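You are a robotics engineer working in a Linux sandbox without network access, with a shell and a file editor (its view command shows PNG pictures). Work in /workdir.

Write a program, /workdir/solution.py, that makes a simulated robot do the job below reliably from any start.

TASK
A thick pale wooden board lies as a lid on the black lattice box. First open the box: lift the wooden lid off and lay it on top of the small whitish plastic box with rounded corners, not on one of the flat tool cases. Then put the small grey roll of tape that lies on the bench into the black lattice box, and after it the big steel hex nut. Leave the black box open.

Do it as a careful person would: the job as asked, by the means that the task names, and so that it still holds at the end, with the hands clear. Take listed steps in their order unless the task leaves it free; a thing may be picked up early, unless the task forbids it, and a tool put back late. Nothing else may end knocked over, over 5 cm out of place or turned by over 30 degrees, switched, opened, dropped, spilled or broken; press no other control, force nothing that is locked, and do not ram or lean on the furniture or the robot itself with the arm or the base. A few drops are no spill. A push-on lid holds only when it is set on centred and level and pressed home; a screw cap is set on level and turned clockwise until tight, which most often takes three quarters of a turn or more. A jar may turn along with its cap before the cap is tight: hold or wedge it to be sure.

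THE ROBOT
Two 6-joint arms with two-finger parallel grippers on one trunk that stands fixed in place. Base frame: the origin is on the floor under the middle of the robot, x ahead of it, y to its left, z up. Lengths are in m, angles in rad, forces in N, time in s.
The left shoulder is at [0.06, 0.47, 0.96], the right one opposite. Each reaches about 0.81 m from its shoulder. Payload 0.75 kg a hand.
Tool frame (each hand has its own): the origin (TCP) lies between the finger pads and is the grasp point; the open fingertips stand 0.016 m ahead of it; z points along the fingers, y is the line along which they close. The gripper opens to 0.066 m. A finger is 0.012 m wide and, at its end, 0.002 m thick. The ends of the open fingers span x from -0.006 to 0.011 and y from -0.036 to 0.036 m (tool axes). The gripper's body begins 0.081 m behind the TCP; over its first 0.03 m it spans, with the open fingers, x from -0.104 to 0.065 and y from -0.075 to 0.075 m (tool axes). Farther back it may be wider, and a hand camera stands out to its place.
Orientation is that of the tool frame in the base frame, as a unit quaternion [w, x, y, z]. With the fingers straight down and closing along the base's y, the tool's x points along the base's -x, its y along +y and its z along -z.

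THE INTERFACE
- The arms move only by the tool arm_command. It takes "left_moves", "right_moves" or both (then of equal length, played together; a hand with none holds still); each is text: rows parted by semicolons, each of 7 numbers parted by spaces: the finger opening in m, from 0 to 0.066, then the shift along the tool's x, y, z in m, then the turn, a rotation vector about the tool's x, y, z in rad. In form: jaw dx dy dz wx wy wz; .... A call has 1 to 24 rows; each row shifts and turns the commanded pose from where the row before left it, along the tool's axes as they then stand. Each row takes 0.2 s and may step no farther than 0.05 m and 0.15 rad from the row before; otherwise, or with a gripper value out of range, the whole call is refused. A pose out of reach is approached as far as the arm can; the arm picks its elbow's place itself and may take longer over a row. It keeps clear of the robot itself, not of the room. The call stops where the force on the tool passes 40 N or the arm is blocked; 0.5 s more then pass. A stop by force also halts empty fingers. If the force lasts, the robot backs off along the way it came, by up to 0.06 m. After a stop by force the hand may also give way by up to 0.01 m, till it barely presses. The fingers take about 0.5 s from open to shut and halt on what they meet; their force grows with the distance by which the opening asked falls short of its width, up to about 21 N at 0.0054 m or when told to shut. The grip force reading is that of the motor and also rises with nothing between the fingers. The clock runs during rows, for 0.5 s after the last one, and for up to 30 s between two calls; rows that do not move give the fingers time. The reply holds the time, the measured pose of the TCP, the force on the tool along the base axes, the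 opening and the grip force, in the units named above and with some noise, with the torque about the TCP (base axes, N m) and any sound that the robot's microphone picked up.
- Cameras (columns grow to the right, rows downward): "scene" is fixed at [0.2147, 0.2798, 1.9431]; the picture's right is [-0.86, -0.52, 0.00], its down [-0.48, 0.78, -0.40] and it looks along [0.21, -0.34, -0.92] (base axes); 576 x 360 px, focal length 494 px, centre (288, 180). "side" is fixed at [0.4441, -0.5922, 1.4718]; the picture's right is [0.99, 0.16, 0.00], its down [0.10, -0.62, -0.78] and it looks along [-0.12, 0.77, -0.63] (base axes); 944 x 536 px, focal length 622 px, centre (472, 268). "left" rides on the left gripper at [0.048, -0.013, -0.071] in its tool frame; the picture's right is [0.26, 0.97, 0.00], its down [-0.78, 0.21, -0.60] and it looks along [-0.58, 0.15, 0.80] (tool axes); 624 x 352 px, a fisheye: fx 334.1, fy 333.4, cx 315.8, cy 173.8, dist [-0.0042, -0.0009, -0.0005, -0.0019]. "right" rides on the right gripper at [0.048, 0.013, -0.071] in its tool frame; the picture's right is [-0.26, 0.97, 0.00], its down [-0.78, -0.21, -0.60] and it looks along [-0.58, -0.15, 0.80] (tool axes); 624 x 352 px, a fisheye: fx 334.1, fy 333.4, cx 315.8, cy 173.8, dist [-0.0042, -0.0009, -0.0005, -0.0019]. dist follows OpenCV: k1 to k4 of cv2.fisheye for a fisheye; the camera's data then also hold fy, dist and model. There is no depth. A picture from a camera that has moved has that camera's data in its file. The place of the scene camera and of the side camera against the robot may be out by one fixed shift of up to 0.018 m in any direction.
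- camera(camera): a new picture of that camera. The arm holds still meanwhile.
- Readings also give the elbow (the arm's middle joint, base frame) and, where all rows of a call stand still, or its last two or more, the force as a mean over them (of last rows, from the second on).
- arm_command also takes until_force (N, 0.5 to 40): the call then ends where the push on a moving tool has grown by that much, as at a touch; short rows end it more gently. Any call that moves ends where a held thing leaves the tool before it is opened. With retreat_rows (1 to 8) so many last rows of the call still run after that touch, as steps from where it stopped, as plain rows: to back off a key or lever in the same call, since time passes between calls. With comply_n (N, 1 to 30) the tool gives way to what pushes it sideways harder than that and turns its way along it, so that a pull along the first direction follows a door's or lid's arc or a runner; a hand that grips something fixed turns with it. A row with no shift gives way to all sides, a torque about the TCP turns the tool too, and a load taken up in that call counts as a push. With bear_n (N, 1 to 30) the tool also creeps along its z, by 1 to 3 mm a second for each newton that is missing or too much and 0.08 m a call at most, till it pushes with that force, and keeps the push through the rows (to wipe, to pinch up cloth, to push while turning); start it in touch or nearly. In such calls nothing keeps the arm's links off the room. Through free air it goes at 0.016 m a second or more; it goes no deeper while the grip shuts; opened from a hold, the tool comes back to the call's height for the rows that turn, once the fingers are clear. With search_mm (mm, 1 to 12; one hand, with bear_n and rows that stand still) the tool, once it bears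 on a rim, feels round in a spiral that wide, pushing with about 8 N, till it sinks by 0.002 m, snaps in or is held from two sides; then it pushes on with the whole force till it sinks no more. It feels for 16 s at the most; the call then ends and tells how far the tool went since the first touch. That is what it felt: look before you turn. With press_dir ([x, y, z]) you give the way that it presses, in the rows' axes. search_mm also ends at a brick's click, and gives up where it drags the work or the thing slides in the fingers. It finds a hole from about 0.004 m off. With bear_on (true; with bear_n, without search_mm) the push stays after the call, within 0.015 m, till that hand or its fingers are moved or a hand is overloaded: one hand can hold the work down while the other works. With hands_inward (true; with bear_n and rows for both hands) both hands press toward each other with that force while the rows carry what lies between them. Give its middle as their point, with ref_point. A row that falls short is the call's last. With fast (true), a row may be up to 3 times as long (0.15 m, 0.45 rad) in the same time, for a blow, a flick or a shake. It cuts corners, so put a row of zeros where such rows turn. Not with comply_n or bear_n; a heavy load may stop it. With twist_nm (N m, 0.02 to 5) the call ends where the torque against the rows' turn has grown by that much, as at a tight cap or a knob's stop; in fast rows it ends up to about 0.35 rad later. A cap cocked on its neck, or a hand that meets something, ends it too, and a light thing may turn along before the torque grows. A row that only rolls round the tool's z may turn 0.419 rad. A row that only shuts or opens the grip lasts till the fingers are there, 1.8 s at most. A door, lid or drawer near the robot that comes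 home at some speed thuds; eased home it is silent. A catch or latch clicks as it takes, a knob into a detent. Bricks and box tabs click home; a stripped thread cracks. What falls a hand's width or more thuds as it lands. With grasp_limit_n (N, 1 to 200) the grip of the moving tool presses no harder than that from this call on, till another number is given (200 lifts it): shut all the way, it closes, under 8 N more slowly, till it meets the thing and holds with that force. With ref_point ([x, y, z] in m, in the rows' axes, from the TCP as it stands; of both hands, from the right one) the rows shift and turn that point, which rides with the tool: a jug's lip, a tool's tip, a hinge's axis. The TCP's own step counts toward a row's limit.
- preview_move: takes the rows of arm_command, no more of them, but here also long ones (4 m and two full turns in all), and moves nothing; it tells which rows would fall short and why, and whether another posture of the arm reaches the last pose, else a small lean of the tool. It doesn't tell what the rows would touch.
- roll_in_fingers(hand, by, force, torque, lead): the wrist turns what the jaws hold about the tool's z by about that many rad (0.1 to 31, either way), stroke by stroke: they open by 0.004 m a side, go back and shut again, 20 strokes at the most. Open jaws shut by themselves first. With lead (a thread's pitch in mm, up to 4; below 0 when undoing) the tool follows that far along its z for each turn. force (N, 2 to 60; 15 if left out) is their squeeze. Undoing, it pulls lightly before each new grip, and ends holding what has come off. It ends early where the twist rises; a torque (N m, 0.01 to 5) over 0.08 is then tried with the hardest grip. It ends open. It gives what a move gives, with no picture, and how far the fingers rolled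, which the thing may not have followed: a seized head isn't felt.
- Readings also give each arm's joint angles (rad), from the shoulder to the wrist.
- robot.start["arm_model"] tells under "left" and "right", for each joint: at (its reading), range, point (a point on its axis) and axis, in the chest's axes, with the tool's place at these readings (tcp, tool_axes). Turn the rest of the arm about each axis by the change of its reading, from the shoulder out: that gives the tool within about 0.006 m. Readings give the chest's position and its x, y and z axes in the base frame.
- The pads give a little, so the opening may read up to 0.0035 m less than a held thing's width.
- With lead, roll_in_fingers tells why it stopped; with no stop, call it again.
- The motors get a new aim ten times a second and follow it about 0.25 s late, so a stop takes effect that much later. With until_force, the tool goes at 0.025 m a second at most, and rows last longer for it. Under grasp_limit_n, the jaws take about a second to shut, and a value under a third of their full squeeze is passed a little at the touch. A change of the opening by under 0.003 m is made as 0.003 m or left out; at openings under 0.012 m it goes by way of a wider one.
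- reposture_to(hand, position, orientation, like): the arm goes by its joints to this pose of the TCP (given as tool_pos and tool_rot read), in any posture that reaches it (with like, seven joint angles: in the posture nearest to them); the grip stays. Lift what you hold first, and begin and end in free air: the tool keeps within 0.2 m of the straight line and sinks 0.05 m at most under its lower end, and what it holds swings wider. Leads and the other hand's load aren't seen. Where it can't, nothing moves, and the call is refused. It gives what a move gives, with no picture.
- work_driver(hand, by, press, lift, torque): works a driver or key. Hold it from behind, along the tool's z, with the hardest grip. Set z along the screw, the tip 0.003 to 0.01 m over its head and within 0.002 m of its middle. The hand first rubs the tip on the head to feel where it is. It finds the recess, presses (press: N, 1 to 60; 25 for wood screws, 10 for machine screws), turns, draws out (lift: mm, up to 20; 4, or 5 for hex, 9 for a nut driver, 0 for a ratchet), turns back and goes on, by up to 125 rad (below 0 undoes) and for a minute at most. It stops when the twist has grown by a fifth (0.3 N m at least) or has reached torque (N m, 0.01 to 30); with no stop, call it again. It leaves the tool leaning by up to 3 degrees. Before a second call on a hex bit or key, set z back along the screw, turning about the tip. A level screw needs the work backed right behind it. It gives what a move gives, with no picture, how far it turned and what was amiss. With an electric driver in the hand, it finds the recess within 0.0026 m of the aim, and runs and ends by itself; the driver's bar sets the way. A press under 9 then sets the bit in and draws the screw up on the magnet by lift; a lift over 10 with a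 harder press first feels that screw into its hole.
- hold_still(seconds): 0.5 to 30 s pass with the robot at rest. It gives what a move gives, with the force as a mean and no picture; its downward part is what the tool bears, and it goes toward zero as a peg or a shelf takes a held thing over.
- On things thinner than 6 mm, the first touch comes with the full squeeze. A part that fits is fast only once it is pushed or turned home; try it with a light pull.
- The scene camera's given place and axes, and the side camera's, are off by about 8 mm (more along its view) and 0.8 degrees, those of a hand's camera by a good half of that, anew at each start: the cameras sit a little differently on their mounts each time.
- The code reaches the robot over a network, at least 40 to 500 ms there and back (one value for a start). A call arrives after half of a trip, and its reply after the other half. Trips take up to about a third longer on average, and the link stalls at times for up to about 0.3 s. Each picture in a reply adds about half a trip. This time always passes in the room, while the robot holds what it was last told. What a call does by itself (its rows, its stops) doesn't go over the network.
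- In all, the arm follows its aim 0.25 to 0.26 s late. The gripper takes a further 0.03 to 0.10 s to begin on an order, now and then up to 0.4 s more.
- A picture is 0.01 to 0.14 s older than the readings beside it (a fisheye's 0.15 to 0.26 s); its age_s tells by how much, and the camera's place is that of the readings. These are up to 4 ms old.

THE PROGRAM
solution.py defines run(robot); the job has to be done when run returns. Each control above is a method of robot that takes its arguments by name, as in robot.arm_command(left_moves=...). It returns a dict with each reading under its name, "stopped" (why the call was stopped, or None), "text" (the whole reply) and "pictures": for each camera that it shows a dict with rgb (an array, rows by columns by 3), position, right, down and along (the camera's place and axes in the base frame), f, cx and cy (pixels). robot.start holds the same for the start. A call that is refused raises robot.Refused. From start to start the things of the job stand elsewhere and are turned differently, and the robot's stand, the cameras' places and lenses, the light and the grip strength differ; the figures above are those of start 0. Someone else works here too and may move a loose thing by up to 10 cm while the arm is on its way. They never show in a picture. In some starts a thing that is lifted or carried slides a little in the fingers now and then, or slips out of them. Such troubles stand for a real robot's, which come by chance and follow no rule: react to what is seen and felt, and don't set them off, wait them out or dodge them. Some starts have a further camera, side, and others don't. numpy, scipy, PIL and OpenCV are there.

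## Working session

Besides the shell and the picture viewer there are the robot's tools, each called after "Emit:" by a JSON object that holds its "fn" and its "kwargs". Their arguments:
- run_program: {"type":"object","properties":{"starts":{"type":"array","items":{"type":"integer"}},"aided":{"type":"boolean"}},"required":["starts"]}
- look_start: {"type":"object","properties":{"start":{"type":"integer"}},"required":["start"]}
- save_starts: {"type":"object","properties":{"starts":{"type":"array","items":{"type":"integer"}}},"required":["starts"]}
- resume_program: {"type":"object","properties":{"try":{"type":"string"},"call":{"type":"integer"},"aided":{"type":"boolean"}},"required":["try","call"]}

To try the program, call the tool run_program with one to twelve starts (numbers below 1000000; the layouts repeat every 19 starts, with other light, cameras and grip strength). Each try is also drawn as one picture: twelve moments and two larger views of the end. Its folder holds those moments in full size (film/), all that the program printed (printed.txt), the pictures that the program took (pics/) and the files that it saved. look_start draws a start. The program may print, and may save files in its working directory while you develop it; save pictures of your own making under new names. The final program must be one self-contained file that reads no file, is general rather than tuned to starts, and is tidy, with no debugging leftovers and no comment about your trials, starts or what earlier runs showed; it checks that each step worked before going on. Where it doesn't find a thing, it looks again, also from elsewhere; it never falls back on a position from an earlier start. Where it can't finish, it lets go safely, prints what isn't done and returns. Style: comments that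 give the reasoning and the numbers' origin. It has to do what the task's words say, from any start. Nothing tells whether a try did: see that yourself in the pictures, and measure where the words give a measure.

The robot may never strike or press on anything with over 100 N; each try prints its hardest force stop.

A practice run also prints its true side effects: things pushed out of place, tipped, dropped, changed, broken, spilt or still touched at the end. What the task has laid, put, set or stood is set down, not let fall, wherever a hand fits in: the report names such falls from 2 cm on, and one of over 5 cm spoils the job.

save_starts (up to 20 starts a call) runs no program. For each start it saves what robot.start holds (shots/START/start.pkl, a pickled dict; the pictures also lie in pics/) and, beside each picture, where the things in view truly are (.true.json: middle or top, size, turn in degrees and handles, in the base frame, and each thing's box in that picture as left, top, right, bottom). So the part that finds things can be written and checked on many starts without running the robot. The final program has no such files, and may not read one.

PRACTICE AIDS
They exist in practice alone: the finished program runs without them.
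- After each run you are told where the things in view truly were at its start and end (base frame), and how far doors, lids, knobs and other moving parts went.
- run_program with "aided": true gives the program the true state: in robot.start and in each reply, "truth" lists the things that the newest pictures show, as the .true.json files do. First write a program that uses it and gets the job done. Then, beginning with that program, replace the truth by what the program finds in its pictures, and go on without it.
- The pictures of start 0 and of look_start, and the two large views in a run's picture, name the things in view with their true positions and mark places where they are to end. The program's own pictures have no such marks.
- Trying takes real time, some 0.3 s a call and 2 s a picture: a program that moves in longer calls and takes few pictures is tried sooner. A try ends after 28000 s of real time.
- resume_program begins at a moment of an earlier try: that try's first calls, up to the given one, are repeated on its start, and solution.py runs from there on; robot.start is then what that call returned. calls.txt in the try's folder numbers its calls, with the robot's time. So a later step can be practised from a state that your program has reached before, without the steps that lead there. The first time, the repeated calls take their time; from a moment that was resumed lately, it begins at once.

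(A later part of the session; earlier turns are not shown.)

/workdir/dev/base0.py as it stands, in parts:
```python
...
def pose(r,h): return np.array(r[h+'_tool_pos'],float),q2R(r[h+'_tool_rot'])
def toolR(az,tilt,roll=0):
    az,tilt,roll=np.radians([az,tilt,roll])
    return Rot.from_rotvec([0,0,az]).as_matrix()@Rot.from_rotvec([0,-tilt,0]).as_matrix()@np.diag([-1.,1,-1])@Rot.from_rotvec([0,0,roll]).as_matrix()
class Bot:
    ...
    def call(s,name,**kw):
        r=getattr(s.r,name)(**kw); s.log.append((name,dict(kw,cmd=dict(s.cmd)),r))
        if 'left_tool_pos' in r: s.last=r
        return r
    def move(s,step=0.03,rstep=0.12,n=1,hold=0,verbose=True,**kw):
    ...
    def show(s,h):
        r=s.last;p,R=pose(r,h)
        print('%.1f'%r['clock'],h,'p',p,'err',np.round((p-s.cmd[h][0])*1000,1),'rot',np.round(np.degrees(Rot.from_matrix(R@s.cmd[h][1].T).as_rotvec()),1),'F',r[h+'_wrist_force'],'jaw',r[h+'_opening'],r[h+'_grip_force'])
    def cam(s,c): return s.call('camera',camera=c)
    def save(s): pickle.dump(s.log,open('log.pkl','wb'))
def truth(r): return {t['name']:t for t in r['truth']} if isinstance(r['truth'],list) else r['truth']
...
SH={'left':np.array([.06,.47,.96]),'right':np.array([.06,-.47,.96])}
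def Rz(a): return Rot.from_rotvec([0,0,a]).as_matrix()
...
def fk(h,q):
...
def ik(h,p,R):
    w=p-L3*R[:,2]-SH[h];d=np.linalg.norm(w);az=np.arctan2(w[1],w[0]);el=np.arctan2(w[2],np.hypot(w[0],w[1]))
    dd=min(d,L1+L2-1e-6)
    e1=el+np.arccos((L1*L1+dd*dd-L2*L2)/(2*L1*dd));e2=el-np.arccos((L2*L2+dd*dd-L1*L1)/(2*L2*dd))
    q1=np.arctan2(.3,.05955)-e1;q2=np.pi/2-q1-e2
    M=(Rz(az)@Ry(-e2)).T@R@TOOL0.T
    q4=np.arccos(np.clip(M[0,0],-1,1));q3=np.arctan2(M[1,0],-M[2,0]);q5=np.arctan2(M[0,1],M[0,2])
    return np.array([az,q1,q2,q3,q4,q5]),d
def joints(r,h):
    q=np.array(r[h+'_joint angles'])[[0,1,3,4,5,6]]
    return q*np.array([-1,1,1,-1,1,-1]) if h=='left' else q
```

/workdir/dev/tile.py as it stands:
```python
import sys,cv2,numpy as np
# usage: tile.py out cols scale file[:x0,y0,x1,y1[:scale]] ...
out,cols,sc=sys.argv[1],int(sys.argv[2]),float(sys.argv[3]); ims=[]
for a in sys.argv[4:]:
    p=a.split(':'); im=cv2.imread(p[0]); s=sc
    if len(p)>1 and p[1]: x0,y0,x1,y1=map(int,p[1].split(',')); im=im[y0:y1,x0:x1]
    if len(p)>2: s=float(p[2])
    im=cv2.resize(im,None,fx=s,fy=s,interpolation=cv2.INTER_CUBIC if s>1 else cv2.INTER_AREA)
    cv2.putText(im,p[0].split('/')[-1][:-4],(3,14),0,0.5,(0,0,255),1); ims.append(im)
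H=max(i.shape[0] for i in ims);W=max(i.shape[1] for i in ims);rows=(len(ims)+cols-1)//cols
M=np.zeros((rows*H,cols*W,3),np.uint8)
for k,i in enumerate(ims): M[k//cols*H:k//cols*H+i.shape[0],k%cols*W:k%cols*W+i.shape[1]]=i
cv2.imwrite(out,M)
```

```bash
cd /workdir; cat > dev/t2.py <<'E'
exec(open('base0.py').read())
import sys
L=pickle.load(open(sys.argv[1],'rb'))
for n,kw,r in L:
    if n!='arm_command': continue
    for h in('left','right'):
        if h+'_moves' not in kw: continue
        q=joints(r,h);p,R=pose(r,h);pp,RR,J=fk(h,q)
        qc,d=ik(h,*kw['cmd'][h]); qm,_=ik(h,p,R)
        F=np.array(r[h+'_wrist_force']); Fl=Rz(q[0]).T@F
        print(h[0],'z%.4f'%p[2],'e',(Rz(q[0]).T@(p-kw['cmd'][h][0])*1000).round(1),'dq',((qm-qc)*1000).round(0),'F',Fl.round(1),'tau',(J[:3].T@F).round(2),r['stopped'] or '')
E
cd dev; python3 t2.py ../runs/005_start16/log.pkl
```

```text
r z1.0450 e [-1.9  1.  -1. ] dq [-1. -4. 10.  7. -0.  2.] F [-7.2  0.1 -3.6] tau [ 0.06  1.11  2.22  0.02  1.43 -0.  ] 
r z0.8638 e [2.8 0.6 7.8] dq [ -3. -11.  -9.  12.   6.  -7.] F [4.1 0.  5.1] tau [ 0.01 -2.86 -2.73  0.02 -0.83 -0.  ] 
r z0.8636 e [3.2 0.5 7.6] dq [ -3. -10. -10.  10.   6.  -8.] F [ 5.  -0.6  4.8] tau [-0.29 -2.8  -2.94 -0.09 -1.01  0.  ] 
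r z0.8631 e [ 3.  -0.2  7.1] dq [ -4. -10.  -8.  10.   4.  -8.] F [ 5.6 -0.5  4.2] tau [-0.25 -2.57 -2.96 -0.08 -1.13  0.  ] 
r z0.8619 e [1.7 2.6 5.9] dq [  0. -10.  -3.  14.   2.  -9.] F [-10.6   1.    0.6] tau [0.5  0.75 3.27 0.17 2.12 0.  ] 
r z0.8618 e [1.5 4.1 5.8] dq [  5. -10.  -4.   9.   3.  -7.] F [-1.8  0.6  3.5] tau [ 0.28 -1.51 -0.39  0.11  0.35 -0.  ] 
r z0.8606 e [1.5 0.2 4.6] dq [-4. -7. -4. 11.  3. -6.] F [-3.  -1.2  2.5] tau [-0.55 -0.9   0.3  -0.21  0.6   0.  ] 
r z0.8266 e [ 3.9  0.9 12.6] dq [ -2. -22.  -7.  10.   9.  -7.] F [ 4.  -0.5 15.7] tau [-0.24 -8.13 -5.54 -0.06 -0.86 -0.  ] 
r z0.8266 e [  4.  -17.6  12.6] dq [-33. -22.  -7.  -9.   9.  -9.] F [-0.5 -9.9 13.5] tau [-4.78 -6.46 -3.4  -1.72  0.06  0.  ] 
r z0.8265 e [  4.3 -29.   12.5] dq [-50. -22.  -7. -28.  10.  -6.] F [ -8.3 -16.1  12.9] tau [-7.82 -5.14 -0.55 -2.8   1.65  0.  ] 
r z0.8264 e [ 4.1  9.8 12.4] dq [ 15. -22.  -7.  15.   7.  -6.] F [-3.   4.8 12.3] tau [ 2.36 -5.56 -2.23  0.85  0.55  0.  ] 
r z0.8266 e [ 4.4 25.3 12.6] dq [ 39. -22.  -7.  39.   8.  -6.] F [-13.3  12.2  11.9] tau [ 6.   -4.    1.44  2.12  2.64 -0.  ] 
r z0.8265 e [ 4.2  6.2 12.5] dq [  6. -21.  -8.  19.   9.  -4.] F [ 5.6  2.3 14.4] tau [ 1.11 -7.73 -5.79  0.44 -1.19  0.  ] 
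r z0.8264 e [ 4.3  6.2 22.4] dq [  7. -43.  -7.  16.  22.  -1.] F [-2.1  1.8 28.2] tau [  0.88 -13.36  -6.74   0.37   0.29   0.  ] 
r z0.8263 e [  4.6 -12.6  22.3] dq [-24. -42.  -8.  -5.  23.   1.] F [-13.5  -7.1  23.3] tau [-3.47 -9.48 -1.5  -1.23  2.58 -0.  ] 
r z0.8264 e [  5.1 -31.2  22.4] dq [-55. -43.  -6. -29.  19.  -3.] F [-11.5 -18.3  25. ] tau [ -8.91 -10.58  -2.67  -3.2    2.21  -0.  ] 
r z0.8264 e [ 4.8  6.3 22.4] dq [  8. -43.  -7.  15.  20. -11.] F [-15.8   3.   23.8] tau [ 1.47 -9.4  -0.83  0.54  3.03  0.  ] 
r z0.8265 e [ 5.  25.  22.5] dq [ 38. -43.  -7.  38.  20.  -5.] F [-14.4  11.4  22.9] tau [ 5.63 -9.15 -1.06  2.03  2.81 -0.  ] 
r z0.8265 e [ 4.7  6.1 22.5] dq [  5. -42.  -8.  21.  22.  -0.] F [-12.3   2.   24.7] tau [  1.   -10.31  -2.29   0.39   2.32  -0.  ] 
r z0.8269 e [ 7.4  4.6 34.9] dq [  2. -65. -13.  23.  35.  -4.] F [ 6.5 -0.4  0.7] tau [-0.21 -1.2  -2.45 -0.05 -1.31 -0.  ] stopped in row 2 (right hand): the force on the tool passed its limit at 48 N (the readings are from after the stop); the commanded pose is now the measured one
r z0.8269 e [ 5.8  4.9 34.9] dq [  3. -65. -14.  19.  46.  -2.] F [-1.5 -0.5  0.3] tau [-0.22  0.05  0.44 -0.08  0.3   0.  ] 
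r z0.8269 e [ 4.8  3.9 34.9] dq [  1. -66. -13.  20.  49.   1.] F [-8.3 -0.4 -1. ] tau [-0.16  1.59  3.16 -0.08  1.67  0.  ] 
r z0.8266 e [ 5.5  7.5 34.6] dq [  9. -65. -13.  20.  45.  -0.] F [-0.4  1.4  1.8] tau [ 0.67 -0.83 -0.36  0.24  0.06 -0.  ] 
r z0.8267 e [ 5.4  9.3 34.7] dq [ 12. -66. -12.  21.  45.   3.] F [2.4 0.4 0.5] tau [ 0.18 -0.57 -0.98  0.07 -0.49  0.  ] 
r z0.8269 e [ 5.1  4.8 34.9] dq [  3. -67. -11.  20.  44.   1.] F [-6.4  0.2 -0.3] tau [0.11 1.   2.31 0.02 1.28 0.  ] 
r z1.0497 e [-1.2  2.5 23.7] dq [ -3.  -5. -70.  19.  64.   3.] F [-6.   0.1 -8.5] tau [ 0.06  3.53  3.48 -0.01  1.21  0.  ] 
```

```bash
cd /workdir/dev; cat >> base0.py <<'E'
KJ=np.array([165,265,230,95,100,50.])
def pushed(h,p,R,f):
    q,_=ik(h,p,R); J=fk(h,q)[2]; f=np.array(f,float)
    pp,RR,_=fk(h,q+J.T@np.r_[f,np.cross(.016*R[:,2],f)]/KJ)
    return pp,RR
E
cat > e4.py <<'E'
def run(robot):
    b=Bot(robot)
    try:
        T=truth(robot.start); c=np.array(T['shelf board']['centre']); w=np.array(T['screw assortment box']['centre'])
        RL=toolR(-90,45); RR=toolR(65,55)
        def tl(p,R): return np.array(p)-0.016*R[:,2]+0.005*R[:,0]
        pl=tl(c+[0,.08,0],RL); pr=tl(c+[0,-.08,0],RR)
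        y=np.array([0,1.,0]);z=np.array([0,0,1.])
        def tr():
            r=b.cam('side'); t=truth(r)['shelf board']; print(t['centre'],t['yaw'],t['tilt'])
        b.move(left=(pl+.04*y+.12*z,RL,.05),right=(pr-.04*y+.12*z,RR,0.0))
        b.move(left=(pl+.015*y-.006*z,RL),right=(pr-.015*y-.006*z,RR),step=.02)
        b.move(left=(pl+.003*y,RL),right=(pr-.003*y,RR),step=.005)
        b.cam('left');b.cam('right')
        for N in (4,8,12):
            b.move(left=pushed('left',pl,RL,-N*y),right=pushed('right',pr,RR,N*y),step=.005)
        tr();b.cam('left');b.cam('right')
        for u in (.015,.03,.05):
            b.move(left=pushed('left',pl+u*z,RL,-N*y),right=pushed('right',pr+u*z,RR,N*y),step=.007)
            tr()
        b.cam('left');b.cam('right')
        b.call('hold_still',seconds=5); b.show('left'); b.show('right')
        tr()
    finally: b.save()
E
cat base0.py e4.py > ../solution.py
```

```text
(no output)
```

Emit:
{"fn": "run_program", "kwargs": {"starts": [16], "aided": true}}

```text
start 16: the program ran to its end; ended at 21 s after 21 calls; force stops 0; side effects: none; picture: runs/006_start16/film.png
truly, at the start (base frame, m): shelf board middle [0.47, 0.18, 0.92], turned 90.0 degrees; screw assortment box middle [0.454, -0.052, 0.855], turned 8.0 degrees; tape roll middle [0.34, 0.05, 0.827], turned 0.0 degrees; plastic basket middle [0.47, 0.18, 0.855], turned 0.0 degrees; hex nut middle [0.408, 0.054, 0.816], turned 86.0 degrees; bundled rag middle [0.309, -0.03, 0.827], turned 0.0 degrees; screwdriver middle [0.284, -0.161, 0.821], turned 80.0 degrees; pump guide sheet middle [0.301, 0.264, 0.81], its own corners [[0.246, 0.17, 0.81], [0.366, 0.177, 0.81], [0.355, 0.357, 0.81], [0.235, 0.35, 0.811]], 100% lying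 open; hex bolt middle [0.298, 0.392, 0.817], turned 30.0 degrees; work glove middle [0.499, 0.328, 0.824], turned 92.0 degrees; heater guide sheet middle [0.67, -0.12, 0.97], its own corners [[0.769, -0.212, 0.97], [0.781, -0.043, 0.97], [0.571, -0.028, 0.97], [0.559, -0.197, 0.97]], 100% lying open; cardboard box middle [0.385, -0.4, 0.91], turned 2.0 degrees; work glove middle [0.377, 0.533, 0.852], turned 100.0 degrees; cardboard box middle [0.67, -0.12, 0.89], turned 0.0 degrees; work glove middle [0.358, 0.528, 0.824], turned 70.0 degrees
truly, at the end (base frame, m): shelf board middle [0.469, 0.187, 0.92], turned 88.0 degrees; screw assortment box middle [0.454, -0.052, 0.855], turned 8.0 degrees; tape roll middle [0.34, 0.05, 0.827], turned 0.0 degrees; plastic basket middle [0.47, 0.18, 0.855], turned 0.0 degrees; work glove middle [0.499, 0.328, 0.824], turned 92.0 degrees; bundled rag middle [0.309, -0.03, 0.827], turned 0.0 degrees; pump guide sheet middle [0.301, 0.264, 0.81], its own corners [[0.246, 0.17, 0.81], [0.366, 0.177, 0.81], [0.355, 0.357, 0.81], [0.235, 0.35, 0.811]], 100% lying open; screwdriver middle [0.71, 0.088, 0.821], turned -81.0 degrees; hex bolt middle [0.298, 0.392, 0.817], turned 30.0 degrees; work glove middle [0.377, 0.533, 0.852], turned 100.0 degrees; screwdriver middle [0.284, -0.161, 0.821], turned 80.0 degrees; heater guide sheet middle [0.67, -0.12, 0.97], its own corners [[0.769, -0.212, 0.97], [0.781, -0.043, 0.97], [0.571, -0.028, 0.97], [0.559, -0.197, 0.97]], 100% lying open; pliers middle [0.711, 0.131, 0.815], turned -78.0 degrees; work glove middle [0.358, 0.528, 0.824], turned 70.0 degrees; tap set case middle [0.782, 0.301, 0.95], turned 87.0 degrees; cardboard box middle [0.67, -0.12, 0.89], turned 0.0 degrees
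3.6 left p [0.4666 0.3141 1.0479] err [-3.4 -0.7  0.1] rot [-0.   0.   0.4] F [-16.8, -0.8, -5.5] jaw 0.0499 0.0
3.6 right p [0.4604 0.0434 1.047 ] err [-2.8 -2.1  1.9] rot [-0.3  0.1  0.1] F [-13.8, -13.9, -3.2] jaw 0.0 25.8
5.7 left p [0.4716 0.2908 0.9282] err [1.6 1.  6.4] rot [-0.5 -0.6  0.1] F [3.2, 1.6, 6.6] jaw 0.0499 0.0
5.7 right p [0.4647 0.0709 0.9284] err [1.5 0.4 9.3] rot [ 0.5 -0.3 -0.1] F [2.1, 1.6, 5.9] jaw 0.0 25.5
6.9 left p [0.4679 0.2797 0.9274] err [-2.1  1.9 -0.4] rot [-0.4  0.4 -0.3] F [-10.0, 2.9, 0.8] jaw 0.0499 0.0
6.9 right p [0.4644 0.0801 0.9288] err [ 1.2 -2.4  3.7] rot [ 0.3 -0.2 -0.3] F [-13.9, -14.2, 2.4] jaw 0.0 25.9
8.3 left p [0.4664 0.2742 0.9276] err [-1.8  4.2 -1.1] rot [-0.1  0.5  0.2] F [-9.5, 4.8, 0.4] jaw 0.0499 0.0
8.3 right p [0.4609 0.0858 0.9297] err [ 2.7 -4.3  2.8] rot [-0.1 -0.1 -0.4] F [-14.4, -17.7, 0.9] jaw 0.0 25.9
9.3 left p [0.4669 0.2741 0.9277] err [ 0.6  8.9 -2. ] rot [0.3 0.1 0.4] F [-9.4, 9.5, -0.5] jaw 0.0499 0.0
9.3 right p [0.4614 0.0862 0.9296] err [ 8.3 -8.4  0.8] rot [-0.2  0.  -0.8] F [-15.3, -21.8, 1.9] jaw 0.0 26.0
10.4 left p [0.467  0.2739 0.9277] err [ 2.6 13.5 -3. ] rot [ 0.6 -0.1  0.6] F [-7.4, 12.9, -0.5] jaw 0.0499 0.0
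10.4 right p [0.4618 0.0862 0.9299] err [ 13.9 -12.9  -0.7] rot [-0.5 -0.3 -1.2] F [-11.0, -21.4, 3.5] jaw 0.0 25.8
[0.47, 0.181, 0.92] 90.0 0
12.1 left p [0.4666 0.2741 0.9315] err [  2.2  13.7 -14.2] rot [0.9 1.  0.8] F [-3.4, 10.6, -8.6] jaw 0.0499 0.0
12.1 right p [0.4607 0.0863 0.931 ] err [ 12.8 -12.8 -14.3] rot [-1.3  0.4 -1. ] F [-9.3, -19.3, -3.0] jaw 0.0 25.1
[0.47, 0.181, 0.92] 90.0 0
13.5 left p [0.467  0.2738 0.9436] err [  2.7  13.5 -17.1] rot [1.1 1.4 0.7] F [-1.5, 9.8, -10.0] jaw 0.0499 0.1
13.5 right p [0.46   0.0865 0.934 ] err [ 12.2 -12.5 -25.9] rot [-2.1  1.2 -1.1] F [-3.6, -13.9, -7.3] jaw 0.0 25.5
[0.47, 0.181, 0.92] 90.0 0
14.9 left p [0.4639 0.2628 0.9646] err [ -0.4   2.5 -16.1] rot [0.3 1.8 0.1] F [-0.8, 0.6, -9.6] jaw 0.0499 0.1
14.9 right p [0.4493 0.0957 0.9524] err [  1.6  -3.2 -27. ] rot [-2.   1.4 -0.2] F [0.0, -0.9, -8.3] jaw 0.0 25.4
[0.469, 0.187, 0.92] 88.0 0
21.1 left p [0.4645 0.2622 0.9679] err [  0.2   1.9 -12.8] rot [ 0.1  1.5 -0.1] F [3.1, -1.0, -6.9] jaw 0.0499 0.1
21.1 right p [0.4487 0.0973 0.957 ] err [  1.   -1.6 -22.4] rot [-1.6  1.1  0. ] F [2.9, 4.0, -5.6] jaw 0.0 25.4
[0.469, 0.187, 0.92] 88.0 0
```

```bash
cd /workdir; head -12 runs/006_start16/printed.txt; ls runs/006_start16/pics/*png
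```

```text
3.6 left p [0.4666 0.3141 1.0479] err [-3.4 -0.7  0.1] rot [-0.   0.   0.4] F [-16.8, -0.8, -5.5] jaw 0.0499 0.0
3.6 right p [0.4604 0.0434 1.047 ] err [-2.8 -2.1  1.9] rot [-0.3  0.1  0.1] F [-13.8, -13.9, -3.2] jaw 0.0 25.8
5.7 left p [0.4716 0.2908 0.9282] err [1.6 1.  6.4] rot [-0.5 -0.6  0.1] F [3.2, 1.6, 6.6] jaw 0.0499 0.0
5.7 right p [0.4647 0.0709 0.9284] err [1.5 0.4 9.3] rot [ 0.5 -0.3 -0.1] F [2.1, 1.6, 5.9] jaw 0.0 25.5
6.9 left p [0.4679 0.2797 0.9274] err [-2.1  1.9 -0.4] rot [-0.4  0.4 -0.3] F [-10.0, 2.9, 0.8] jaw 0.0499 0.0
6.9 right p [0.4644 0.0801 0.9288] err [ 1.2 -2.4  3.7] rot [ 0.3 -0.2 -0.3] F [-13.9, -14.2, 2.4] jaw 0.0 25.9
8.3 left p [0.4664 0.2742 0.9276] err [-1.8  4.2 -1.1] rot [-0.1  0.5  0.2] F [-9.5, 4.8, 0.4] jaw 0.0499 0.0
8.3 right p [0.4609 0.0858 0.9297] err [ 2.7 -4.3  2.8] rot [-0.1 -0.1 -0.4] F [-14.4, -17.7, 0.9] jaw 0.0 25.9
9.3 left p [0.4669 0.2741 0.9277] err [ 0.6  8.9 -2. ] rot [0.3 0.1 0.4] F [-9.4, 9.5, -0.5] jaw 0.0499 0.0
9.3 right p [0.4614 0.0862 0.9296] err [ 8.3 -8.4  0.8] rot [-0.2  0.  -0.8] F [-15.3, -21.8, 1.9] jaw 0.0 26.0
10.4 left p [0.467  0.2739 0.9277] err [ 2.6 13.5 -3. ] rot [ 0.6 -0.1  0.6] F [-7.4, 12.9, -0.5] jaw 0.0499 0.0
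10.4 right p [0.4618 0.0862 0.9299] err [ 13.9 -12.9  -0.7] rot [-0.5 -0.3 -1.2] F [-11.0, -21.4, 3.5] jaw 0.0 25.8
runs/006_start16/pics/000_left.png
runs/006_start16/pics/000_right.png
runs/006_start16/pics/000_scene.png
runs/006_start16/pics/000_side.png
runs/006_start16/pics/005_left.png
runs/006_start16/pics/006_right.png
runs/006_start16/pics/010_side.png
runs/006_start16/pics/011_left.png
runs/006_start16/pics/013_right.png
runs/006_start16/pics/015_side.png
runs/006_start16/pics/017_side.png
runs/006_start16/pics/019_side.png
runs/006_start16/pics/020_left.png
runs/006_start16/pics/021_right.png
runs/006_start16/pics/024_side.png
```

```bash
cd /workdir; P=runs/006_start16/pics; python3 dev/tile.py dev/m1.png 3 1 $P/005_left.png $P/011_left.png $P/020_left.png $P/006_right.png $P/013_right.png $P/021_right.png $P/010_side.png:400,200,712,400:2 $P/017_side.png:400,200,712,400:2 $P/019_side.png:400,200,712,400:2
```

```text
(no output)
```

View /workdir/dev/m1.png

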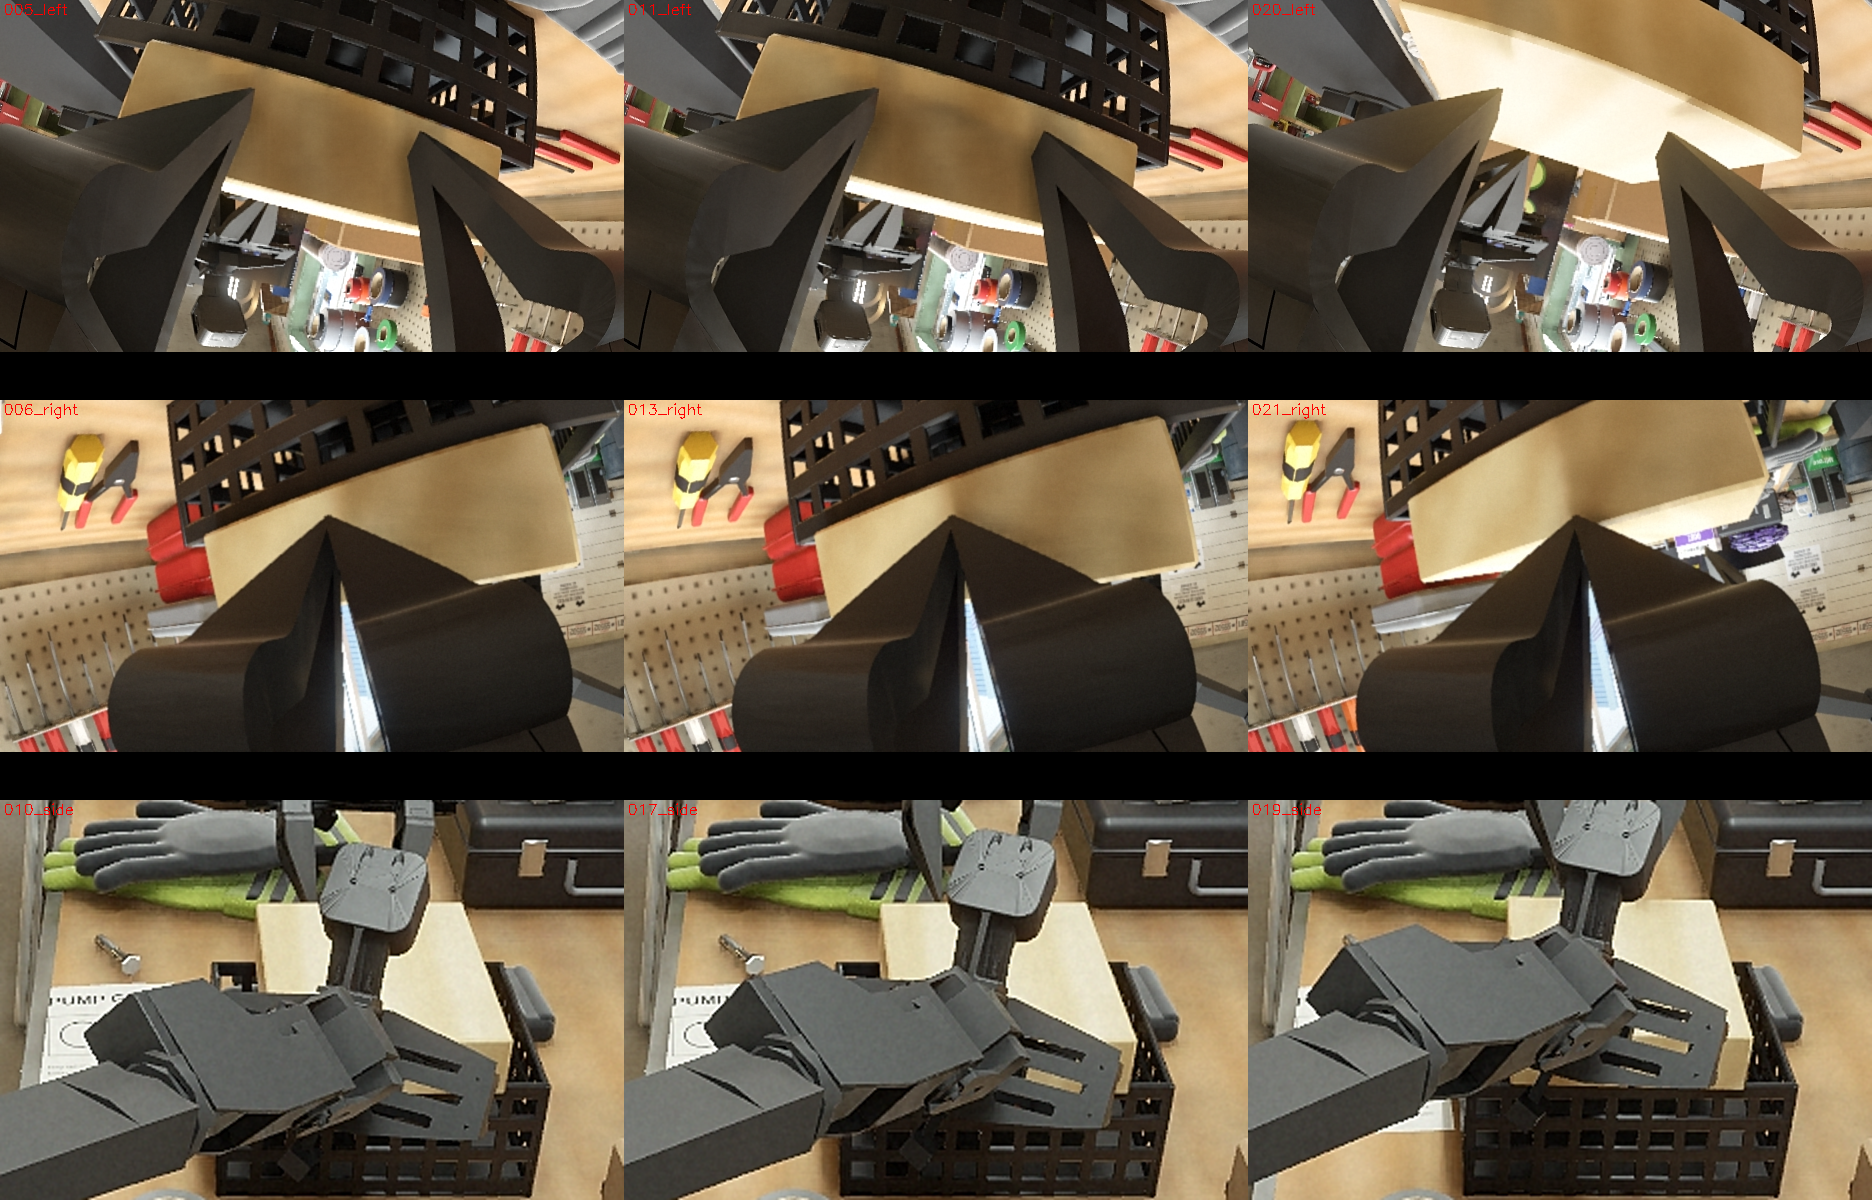

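```bash
cd /workdir/dev; cat > e5.py <<'E'
def run(robot):
    b=Bot(robot)
    try:
        T=truth(robot.start); c=np.array(T['shelf board']['centre'])
        def tr():
            r=b.cam('scene'); t=truth(r); print([(t[k]['centre'],t[k]['yaw'],t[k]['tilt']) for k in('shelf board','plastic basket')])
            return np.array(t['shelf board']['centre'])
        h='left'
        p0=np.array([c[0],c[1],.956]); az=np.arctan2(p0[1]-.47,p0[0]-.06)
        R=toolR(np.degrees(az),0); S=SH[h]*[1,1,0]
        def at(dz,a): 
            return (S+Rz(a)@(p0-S+[0,0,dz]),Rz(a)@R)
        b.move(left=(p0+[0,0,.08],R,0.0))
        b.move(left=at(-.015,0),step=.01,hold=1)
        for a in (.02,.04,.06,.08):
            b.move(left=at(-.015,a),step=.005)
        tr()
        for a in (.04,0,-.02,-.04):
            b.move(left=at(-.015,a),step=.005)
        b.move(left=at(.08,-.04))
        c=tr()
        print('push')
        y=np.array([0,1.,0]);z=np.array([0,0,1.])
        RL=toolR(-90,45); pl=c+[0,.08,0]-0.016*RL[:,2]+0.005*RL[:,0]
        b.move(left=(pl+.03*y+.1*z,RL,.04))
        b.move(left=(pl+.025*y-.006*z,RL))
        for d in (.015,.005,0,-.005,-.01,-.015):
            b.move(left=(pl+d*y,RL),step=.003)
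        c=tr()
        b.move(left=(pl+.03*y,RL))
    finally: b.save()
E
cat base0.py e5.py > ../solution.py
```

```text
(no output)
```

Emit:
{"fn": "run_program", "kwargs": {"starts": [16], "aided": true}}

```text
start 16: the program ran to its end; ended at 30 s after 23 calls; force stops 0; side effects: shelf board tipped; picture: runs/007_start16/film.png
truly, at the start (base frame, m): shelf board middle [0.47, 0.18, 0.92], turned 90.0 degrees; screw assortment box middle [0.454, -0.052, 0.855], turned 8.0 degrees; tape roll middle [0.34, 0.05, 0.827], turned 0.0 degrees; plastic basket middle [0.47, 0.18, 0.855], turned 0.0 degrees; hex nut middle [0.408, 0.054, 0.816], turned 86.0 degrees; bundled rag middle [0.309, -0.03, 0.827], turned 0.0 degrees; screwdriver middle [0.284, -0.161, 0.821], turned 80.0 degrees; pump guide sheet middle [0.301, 0.264, 0.81], its own corners [[0.246, 0.17, 0.81], [0.366, 0.177, 0.81], [0.355, 0.357, 0.81], [0.235, 0.35, 0.811]], 100% lying open; hex bolt middle [0.298, 0.392, 0.817], turned 30.0 degrees; work glove middle [0.499, 0.328, 0.824], turned 92.0 degrees; heater guide sheet middle [0.67, -0.12, 0.97], its own corners [[0.769, -0.212, 0.97], [0.781, -0.043, 0.97], [0.571, -0.028, 0.97], [0.559, -0.197, 0.97]], 100% lying open; cardboard box middle [0.385, -0.4, 0.91], turned 2.0 degrees; work glove middle [0.377, 0.533, 0.852], turned 100.0 degrees; cardboard box middle [0.67, -0.12, 0.89], turned 0.0 degrees; work glove middle [0.358, 0.528, 0.824], turned 70.0 degrees
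truly, at the end (base frame, m): shelf board middle [0.48, 0.187, 0.88], turned 88.0 degrees; screw assortment box middle [0.454, -0.052, 0.855], turned 8.0 degrees; tape roll middle [0.34, 0.05, 0.827], turned 0.0 degrees; plastic basket middle [0.478, 0.178, 0.855], turned -2.0 degrees; hex nut middle [0.408, 0.054, 0.816], turned 86.0 degrees; work glove middle [0.501, 0.331, 0.824], turned 90.0 degrees; pump guide sheet middle [0.301, 0.264, 0.81], its own corners [[0.246, 0.17, 0.81], [0.366, 0.177, 0.81], [0.355, 0.357, 0.81], [0.235, 0.35, 0.811]], 100% lying open; hex bolt middle [0.298, 0.392, 0.817], turned 30.0 degrees; work glove middle [0.377, 0.533, 0.852], turned 100.0 degrees; work glove middle [0.358, 0.528, 0.824], turned 70.0 degrees; bundled rag middle [0.309, -0.03, 0.827], turned 0.0 degrees; screwdriver middle [0.284, -0.161, 0.821], turned 80.0 degrees; driver bit case middle [0.781, 0.302, 0.9], turned 92.0 degrees; screwdriver middle [0.71, 0.088, 0.821], turned -81.0 degrees; tap set case middle [0.782, 0.301, 0.95], turned 87.0 degrees; drill bit case middle [0.783, 0.3, 0.84], turned 93.0 degrees
2.0 left p [0.4672 0.1799 1.0385] err [-2.8 -0.1  2.5] rot [-0.1  0.   0.4] F [-22.4, 15.2, -11.7] jaw 0.0 24.7
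4.9 left p [0.4703 0.1782 0.9556] err [ 0.3 -1.8 14.6] rot [-0.7 -0.7  0.3] F [8.3, -7.4, 21.9] jaw 0.0 25.2
6.2 left p [0.471  0.1789 0.9556] err [-4.7 -9.4 14.6] rot [-1.5 -0.5 -0.9] F [2.8, -7.8, 18.9] jaw 0.0 25.0
7.4 left p [0.4759 0.1835 0.9559] err [ -5.4 -13.1  14.9] rot [-1.8 -0.9 -1.1] F [4.9, -10.4, 18.6] jaw 0.0 25.2
8.6 left p [0.4807 0.1909 0.9558] err [ -6.  -14.2  14.8] rot [-1.9 -0.8 -1.3] F [3.0, -11.2, 17.0] jaw 0.0 24.9
9.9 left p [0.4933 0.2113 0.9477] err [ 1.4 -2.4  6.7] rot [-0.6 -0.5 -0.2] F [-0.9, -0.9, 4.1] jaw 0.0 24.5
[([0.48, 0.187, 0.88], 88.0, 39), ([0.478, 0.178, 0.855], -2.0, 0)]
11.7 left p [0.483  0.1979 0.9446] err [1.7 1.3 3.6] rot [-0.4 -0.2  0.2] F [-7.3, 5.6, 0.1] jaw 0.0 24.7
13.3 left p [0.4716 0.1807 0.9444] err [1.6 0.7 3.4] rot [-0.4 -0.1  0.1] F [-11.0, 7.4, -2.3] jaw 0.0 25.1
14.5 left p [0.4654 0.1738 0.9438] err [1.3 1.9 2.8] rot [-0.3  0.2  0.2] F [-5.0, 4.8, 0.8] jaw 0.0 24.1
15.8 left p [0.4587 0.1648 0.9437] err [0.6 1.  2.7] rot [-0.2  0.2  0.1] F [-0.5, 0.2, 2.9] jaw 0.0 24.7
17.2 left p [0.4575 0.1654 1.0377] err [-0.6  1.6  1.7] rot [-0.3 -0.   0.1] F [-20.9, 17.7, -11.2] jaw 0.0 24.5
[([0.48, 0.187, 0.88], 88.0, 39), ([0.478, 0.178, 0.855], -2.0, 0)]
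push
20.0 left p [0.4811 0.3108 0.9916] err [ 1.1 -1.   3.8] rot [ 0.  -0.6  0.4] F [-2.3, -1.3, 2.5] jaw 0.04 0.1
21.4 left p [0.4818 0.3059 0.8891] err [ 1.8 -0.9  7.3] rot [-0.5 -0.5  0.2] F [3.6, 0.6, 6.4] jaw 0.04 0.1
22.8 left p [0.4788 0.2971 0.8878] err [-1.2  0.3  0. ] rot [-0.5  0.2 -0.1] F [-10.7, 2.5, 1.3] jaw 0.04 0.1
24.3 left p [0.4771 0.2877 0.8879] err [-2.9  0.9  0.1] rot [-0.4  0.4 -0.4] F [-8.7, 3.5, 0.9] jaw 0.04 0.0
25.3 left p [0.4769 0.2823 0.8881] err [-3.1  0.5  0.3] rot [-0.3  0.4 -0.4] F [-12.8, 3.2, 2.6] jaw 0.04 0.0
26.3 left p [0.4772 0.277  0.8886] err [-2.8  0.2  0.8] rot [-0.3  0.2 -0.2] F [-12.0, 3.2, 2.3] jaw 0.04 0.1
27.3 left p [0.4775 0.2726 0.8894] err [-2.5  0.8  1.6] rot [-0.3  0.1 -0.3] F [-15.0, 4.2, 2.1] jaw 0.04 0.0
28.4 left p [0.4772 0.2669 0.8895] err [-2.8  0.1  1.7] rot [-0.3  0.1 -0.3] F [-13.6, 3.9, 3.0] jaw 0.04 0.1
[([0.48, 0.187, 0.88], 88.0, 39), ([0.478, 0.178, 0.855], -2.0, 0)]
29.6 left p [0.4822 0.3084 0.8891] err [ 2.2 -3.4  1.3] rot [-0.5 -0.2  0.2] F [7.2, -1.2, 2.5] jaw 0.04 0.0
```

```bash
cd /workdir/dev; python3 t2.py ../runs/007_start16/log.pkl
```

```text
l z1.0385 e [-2.2 -1.7  2.5] dq [ -3. -10.   9.  -2.   1.  -9.] F [-27.1  -0.6 -11.7] tau [-0.31  3.74  7.51 -0.11  5.4  -0.  ] 
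l z0.9556 e [ 1.3 -1.3 14.6] dq [ -1. -16. -21.  -3.  20.  -6.] F [11.1 -1.2 21.9] tau [ -0.61 -11.07  -9.19  -0.25  -2.28   0.  ] 
l z0.9556 e [  1.5 -10.4  14.6] dq [-14. -19. -17. -16.  14.   4.] F [ 6.8 -4.8 18.9] tau [-2.39 -9.55 -7.29 -1.01 -1.42  0.  ] 
l z0.9559 e [  2.9 -13.9  14.9] dq [-21. -21. -15. -18.   5.   1.] F [ 9.9 -5.8 18.6] tau [-2.92 -9.43 -7.97 -1.22 -2.08 -0.  ] 
l z0.9558 e [  2.8 -15.1  14.8] dq [-22. -20. -16. -21.   7.   3.] F [ 8.6 -7.7 17. ] tau [-3.87 -8.62 -7.19 -1.59 -1.81 -0.  ] 
l z0.9477 e [ 2.5 -1.3  6.7] dq [ -1.  -5. -14.  -5.   5.   3.] F [-0.3 -1.2  4.1] tau [-0.62 -2.06 -1.15 -0.25  0.05  0.  ] 
l z0.9446 e [0.8 2.  3.6] dq [ 6. -5. -4. -4.  1.  3.] F [-9.2  0.8  0.1] tau [ 0.39  0.09  2.19  0.16  1.83 -0.  ] 
l z0.9444 e [0.9 1.5 3.4] dq [ 5. -3. -7. -5.  4.  4.] F [-13.3  -0.2  -2.3] tau [-0.14  1.37  3.9  -0.05  2.65 -0.  ] 
l z0.9438 e [-0.1  2.3  2.8] dq [ 7. -2. -6. -6.  8.  5.] F [-6.9  0.9  0.8] tau [ 0.46 -0.29  1.43  0.18  1.37 -0.  ] 
l z0.9437 e [-0.1  1.1  2.7] dq [ 4. -1. -7. -4.  9.  3.] F [-0.5 -0.1  2.9] tau [-0.07 -1.45 -0.73 -0.03  0.1   0.  ] 
l z1.0377 e [-1.4  0.9  1.7] dq [ 3. -9. 10. -3. -4.  1.] F [-27.4   1.4 -11.2] tau [ 0.66  3.47  7.4   0.27  5.47 -0.  ] 
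l z0.9916 e [ 1.1 -1.   3.8] dq [-3. -8. -1. -1. -7. -5.] F [-2.2 -1.4  2.5] tau [-0.91 -1.14 -0.19 -0.41  0.56 -0.  ] 
l z0.8891 e [ 1.8 -0.9  7.3] dq [  1. -12.  -4.  -7.   6.  -4.] F [3.6 0.8 6.4] tau [ 0.84 -3.   -2.74 -0.95 -0.29 -0.  ] 
l z0.8878 e [-1.2  0.2  0. ] dq [ 4.  1.  3. -8.  7.  8.] F [-10.9   1.7   1.3] tau [-0.81  0.22  3.14  0.96  1.86 -0.  ] 
l z0.8879 e [-3.   0.6  0.1] dq [ 4. -1.  6. -4. 11.  9.] F [-9.   2.6  0.9] tau [-0.13  0.26  2.65  0.94  1.43  0.  ] 
l z0.8881 e [-3.1  0.1  0.3] dq [ 2. -3.  6. -1. 10.  5.] F [-13.1   1.8   2.6] tau [-1.06 -0.18  3.52  1.    2.3  -0.  ] 
l z0.8886 e [-2.8 -0.2  0.8] dq [ 2. -5.  9. -5.  5.  6.] F [-12.3   1.7   2.3] tau [-0.97 -0.12  3.33  0.95  2.15 -0.  ] 
l z0.8894 e [-2.6  0.4  1.6] dq [ 3. -6.  7. -3.  9.  7.] F [-15.4   2.2   2.1] tau [-1.22  0.17  4.36  1.27  2.64  0.  ] 
l z0.8895 e [-2.8 -0.4  1.7] dq [ 1. -6.  8. -4.  8.  6.] F [-14.    1.9   3. ] tau [-1.13 -0.34  3.67  1.01  2.46  0.  ] 
l z0.8891 e [ 2.4 -3.3  1.3] dq [ -5.   3.  -7. -11.  -2.  -1.] F [ 7.2 -0.9  2.5] tau [ 0.65 -1.59 -2.93 -0.99 -1.06 -0.  ] 
```

```bash
cd /workdir/dev; cat > e6.py <<'E'
def run(robot):
    b=Bot(robot)
    try:
        T=truth(robot.start); c=np.array(T['shelf board']['centre'])
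        def tr():
            r=b.cam('scene'); t=truth(r); print([(t[k]['centre'],t[k]['yaw'],t[k]['tilt']) for k in('shelf board','plastic basket')])
            return np.array(t['shelf board']['centre'])
        h='left'
        tip=np.array([c[0],c[1],.94]); az=np.degrees(np.arctan2(tip[1]-.47,tip[0]-.06))
        S=SH[h]*[1,1,0]
        for name,R,jaw,off in (('-x corner',toolR(az+90,-35),0.0,[-.005,0,.016]),('+x corner',toolR(az+90,35),0.0,[.005,0,.016]),('outer y',toolR(az,35,90),0.0,[0,0,.016]),('open -x',toolR(az+90,-35),0.04,[-.005,0,.016])):
            print(name,ik(h,tip-R@off,R))
            p0=tip-R@off
            def at(dz,a): 
                return (S+Rz(a)@(p0-S+[0,0,dz]),Rz(a)@R)
            b.move(left=(p0+[0,0,.08],R,jaw),verbose=False)
            b.move(left=at(-.018,0),step=.01,hold=1)
            for a in (.02,.04,0,-.02,-.04,0):
                b.move(left=at(-.018,a),step=.005)
                if abs(a)==.04: tr()
            b.move(left=at(.08,0),verbose=False)
    finally: b.save()
E
cat base0.py e6.py > ../solution.py
```

```text
(no output)
```

Emit:
{"fn": "run_program", "kwargs": {"starts": [10], "aided": true}}

```text
start 10: the program ran to its end; ended at 68 s after 46 calls; force stops 0; side effects: none; picture: runs/008_start10/film.png
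truly, at the start (base frame, m): shelf board middle [0.553, 0.104, 0.92], turned 178.0 degrees; screw assortment box middle [0.464, -0.171, 0.855], turned -4.0 degrees; tape roll middle [0.39, 0.05, 0.827], turned 0.0 degrees; plastic basket middle [0.553, 0.104, 0.855], turned 88.0 degrees; hex nut middle [0.319, 0.117, 0.816], turned 175.0 degrees; screwdriver middle [0.334, -0.161, 0.821], turned 80.0 degrees; pump guide sheet middle [0.351, 0.264, 0.81], its own corners [[0.296, 0.17, 0.81], [0.416, 0.177, 0.81], [0.405, 0.357, 0.81], [0.285, 0.35, 0.811]], 100% lying open; bundled rag middle [0.359, -0.03, 0.827], turned 0.0 degrees; hex bolt middle [0.348, 0.392, 0.817], turned 30.0 degrees; cardboard box middle [0.435, -0.4, 0.91], turned 2.0 degrees; work glove middle [0.549, 0.328, 0.824], turned 92.0 degrees; work glove middle [0.427, 0.533, 0.852], turned 100.0 degrees; work glove middle [0.408, 0.528, 0.824], turned 70.0 degrees
truly, at the end (base frame, m): shelf board middle [0.558, 0.104, 0.92], turned 177.0 degrees; screw assortment box middle [0.464, -0.171, 0.855], turned -4.0 degrees; tape roll middle [0.39, 0.05, 0.827], turned 0.0 degrees; plastic basket middle [0.553, 0.104, 0.855], turned 88.0 degrees; hex nut middle [0.319, 0.117, 0.816], turned 175.0 degrees; pump guide sheet middle [0.351, 0.264, 0.81], its own corners [[0.296, 0.17, 0.81], [0.416, 0.177, 0.81], [0.405, 0.357, 0.81], [0.285, 0.35, 0.811]], 100% lying open; screwdriver middle [0.334, -0.161, 0.821], turned 80.0 degrees; bundled rag middle [0.359, -0.03, 0.827], turned 0.0 degrees; work glove middle [0.549, 0.328, 0.824], turned 92.0 degrees; hex bolt middle [0.348, 0.392, 0.817], turned 30.0 degrees; screwdriver middle [0.76, 0.088, 0.821], turned -81.0 degrees; cardboard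 box middle [0.435, -0.4, 0.91], turned 2.0 degrees; heater guide sheet middle [0.72, -0.12, 0.97], its own corners [[0.819, -0.212, 0.97], [0.831, -0.043, 0.97], [0.621, -0.028, 0.97], [0.609, -0.197, 0.97]], 100% lying open; pliers middle [0.761, 0.131, 0.815], turned -78.0 degrees; cardboard box middle [0.72, -0.12, 0.89], turned 0.0 degrees; work glove middle [0.427, 0.533, 0.852], turned 100.0 degrees
  15.1] rot [  6.1 -11.4 -19.1] F [6.4, -7.4, 2.8] jaw 0.0 20.1
28.4 left p [0.4558 0.1276 0.947 ] err [-79.  47.   9.] rot [  6.6 -11.3 -19.2] F [8.0, -11.6, 1.0] jaw 0.0 19.3
[([0.547, 0.102, 0.92], -179.0, 0), ([0.553, 0.104, 0.855], 88.0, 0)]
30.4 left p [0.4708 0.1412 0.9493] err [-79.2  41.3  11.3] rot [  6.6 -11.2 -19.6] F [-5.6, 7.6, -4.8] jaw 0.0 19.5
outer y (array([-0.6386,  0.5158,  1.3075,  0.    ,  0.7074,  1.5708]), np.float64(0.5147167528367956))
41.1 left p [0.4738 0.1493 0.9634] err [-71.8  39.8  28.3] rot [  5.6 -12.3 -19.3] F [1.6, -2.6, 6.5] jaw 0.0 19.8
42.4 left p [0.4802 0.1579 0.9604] err [-72.5  38.6  25.3] rot [  6.  -11.9 -19.6] F [-11.8, 8.6, -1.2] jaw 0.0 20.2
43.7 left p [0.4897 0.1652 0.9633] err [-70.   36.   28.2] rot [  5.9 -11.9 -19.7] F [-13.8, 8.6, -1.4] jaw 0.0 19.2
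[([0.556, 0.105, 0.92], 177.0, 0), ([0.553, 0.104, 0.855], 88.0, 0)]
45.7 left p [0.4772 0.1537 0.9567] err [-68.4  44.2  21.6] rot [  6.  -11.9 -19. ] F [12.3, -6.6, 4.2] jaw 0.0 19.7
47.1 left p [0.4683 0.146  0.9546] err [-70.   46.2  19.5] rot [  6.  -12.2 -18.7] F [10.0, -5.3, 5.3] jaw 0.0 19.4
48.4 left p [0.4564 0.1388 0.9487] err [-74.4  48.5  13.6] rot [  6.3 -11.7 -19. ] F [8.5, -5.1, 1.0] jaw 0.0 19.6
[([0.555, 0.104, 0.92], 178.0, 0), ([0.553, 0.104, 0.855], 88.0, 0)]
50.3 left p [0.4698 0.1502 0.954 ] err [-75.8  40.7  18.9] rot [  6.2 -11.5 -19.6] F [-10.1, 6.0, -3.5] jaw 0.0 19.8
open -x (array([-0.4462,  1.1233,  0.1996, -0.6331,  1.8832, -1.5591]), np.float64(0.6455804604188423))
57.6 left p [0.4306 0.0935 0.9808] err [-125.4  -14.6   42.8] rot [ -7.2  36.5 101.3] F [2.1, -0.5, 6.1] jaw 0.04 0.0
58.9 left p [0.4197 0.0988 0.9617] err [-143.5  -19.3   23.7] rot [ -5.2  36.1 101.2] F [14.1, -10.5, -0.7] jaw 0.04 0.0
60.2 left p [0.4082 0.1034 0.9624] err [-161.9  -24.8   24.4] rot [ -5.3  36.6 101.5] F [13.2, -10.1, -2.9] jaw 0.04 0.0
[([0.558, 0.104, 0.92], 177.0, 0), ([0.553, 0.104, 0.855], 88.0, 0)]
62.2 left p [0.4248 0.0942 0.9761] err [-131.2  -13.9   38.1] rot [ -6.8  36.1 101.3] F [-12.3, 8.5, -1.7] jaw 0.04 0.0
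63.3 left p [0.4285 0.0915 0.9756] err [-120.2   -6.7   37.6] rot [ -6.2  36.1 102.3] F [-12.7, 8.6, -2.0] jaw 0.04 0.1
64.6 left p [0.4391 0.0853 0.9755] err [-102.1   -3.2   37.5] rot [ -5.9  35.7 102.6] F [-13.3, 8.1, -1.7] jaw 0.04 0.1
[([0.558, 0.104, 0.92], 177.0, 0), ([0.553, 0.104, 0.855], 88.0, 0)]
66.5 left p [0.4232 0.0956 0.9627] err [-132.8  -12.5   24.7] rot [ -4.6  36.2 102.8] F [14.0, -9.7, -3.0] jaw 0.04 0.1
```

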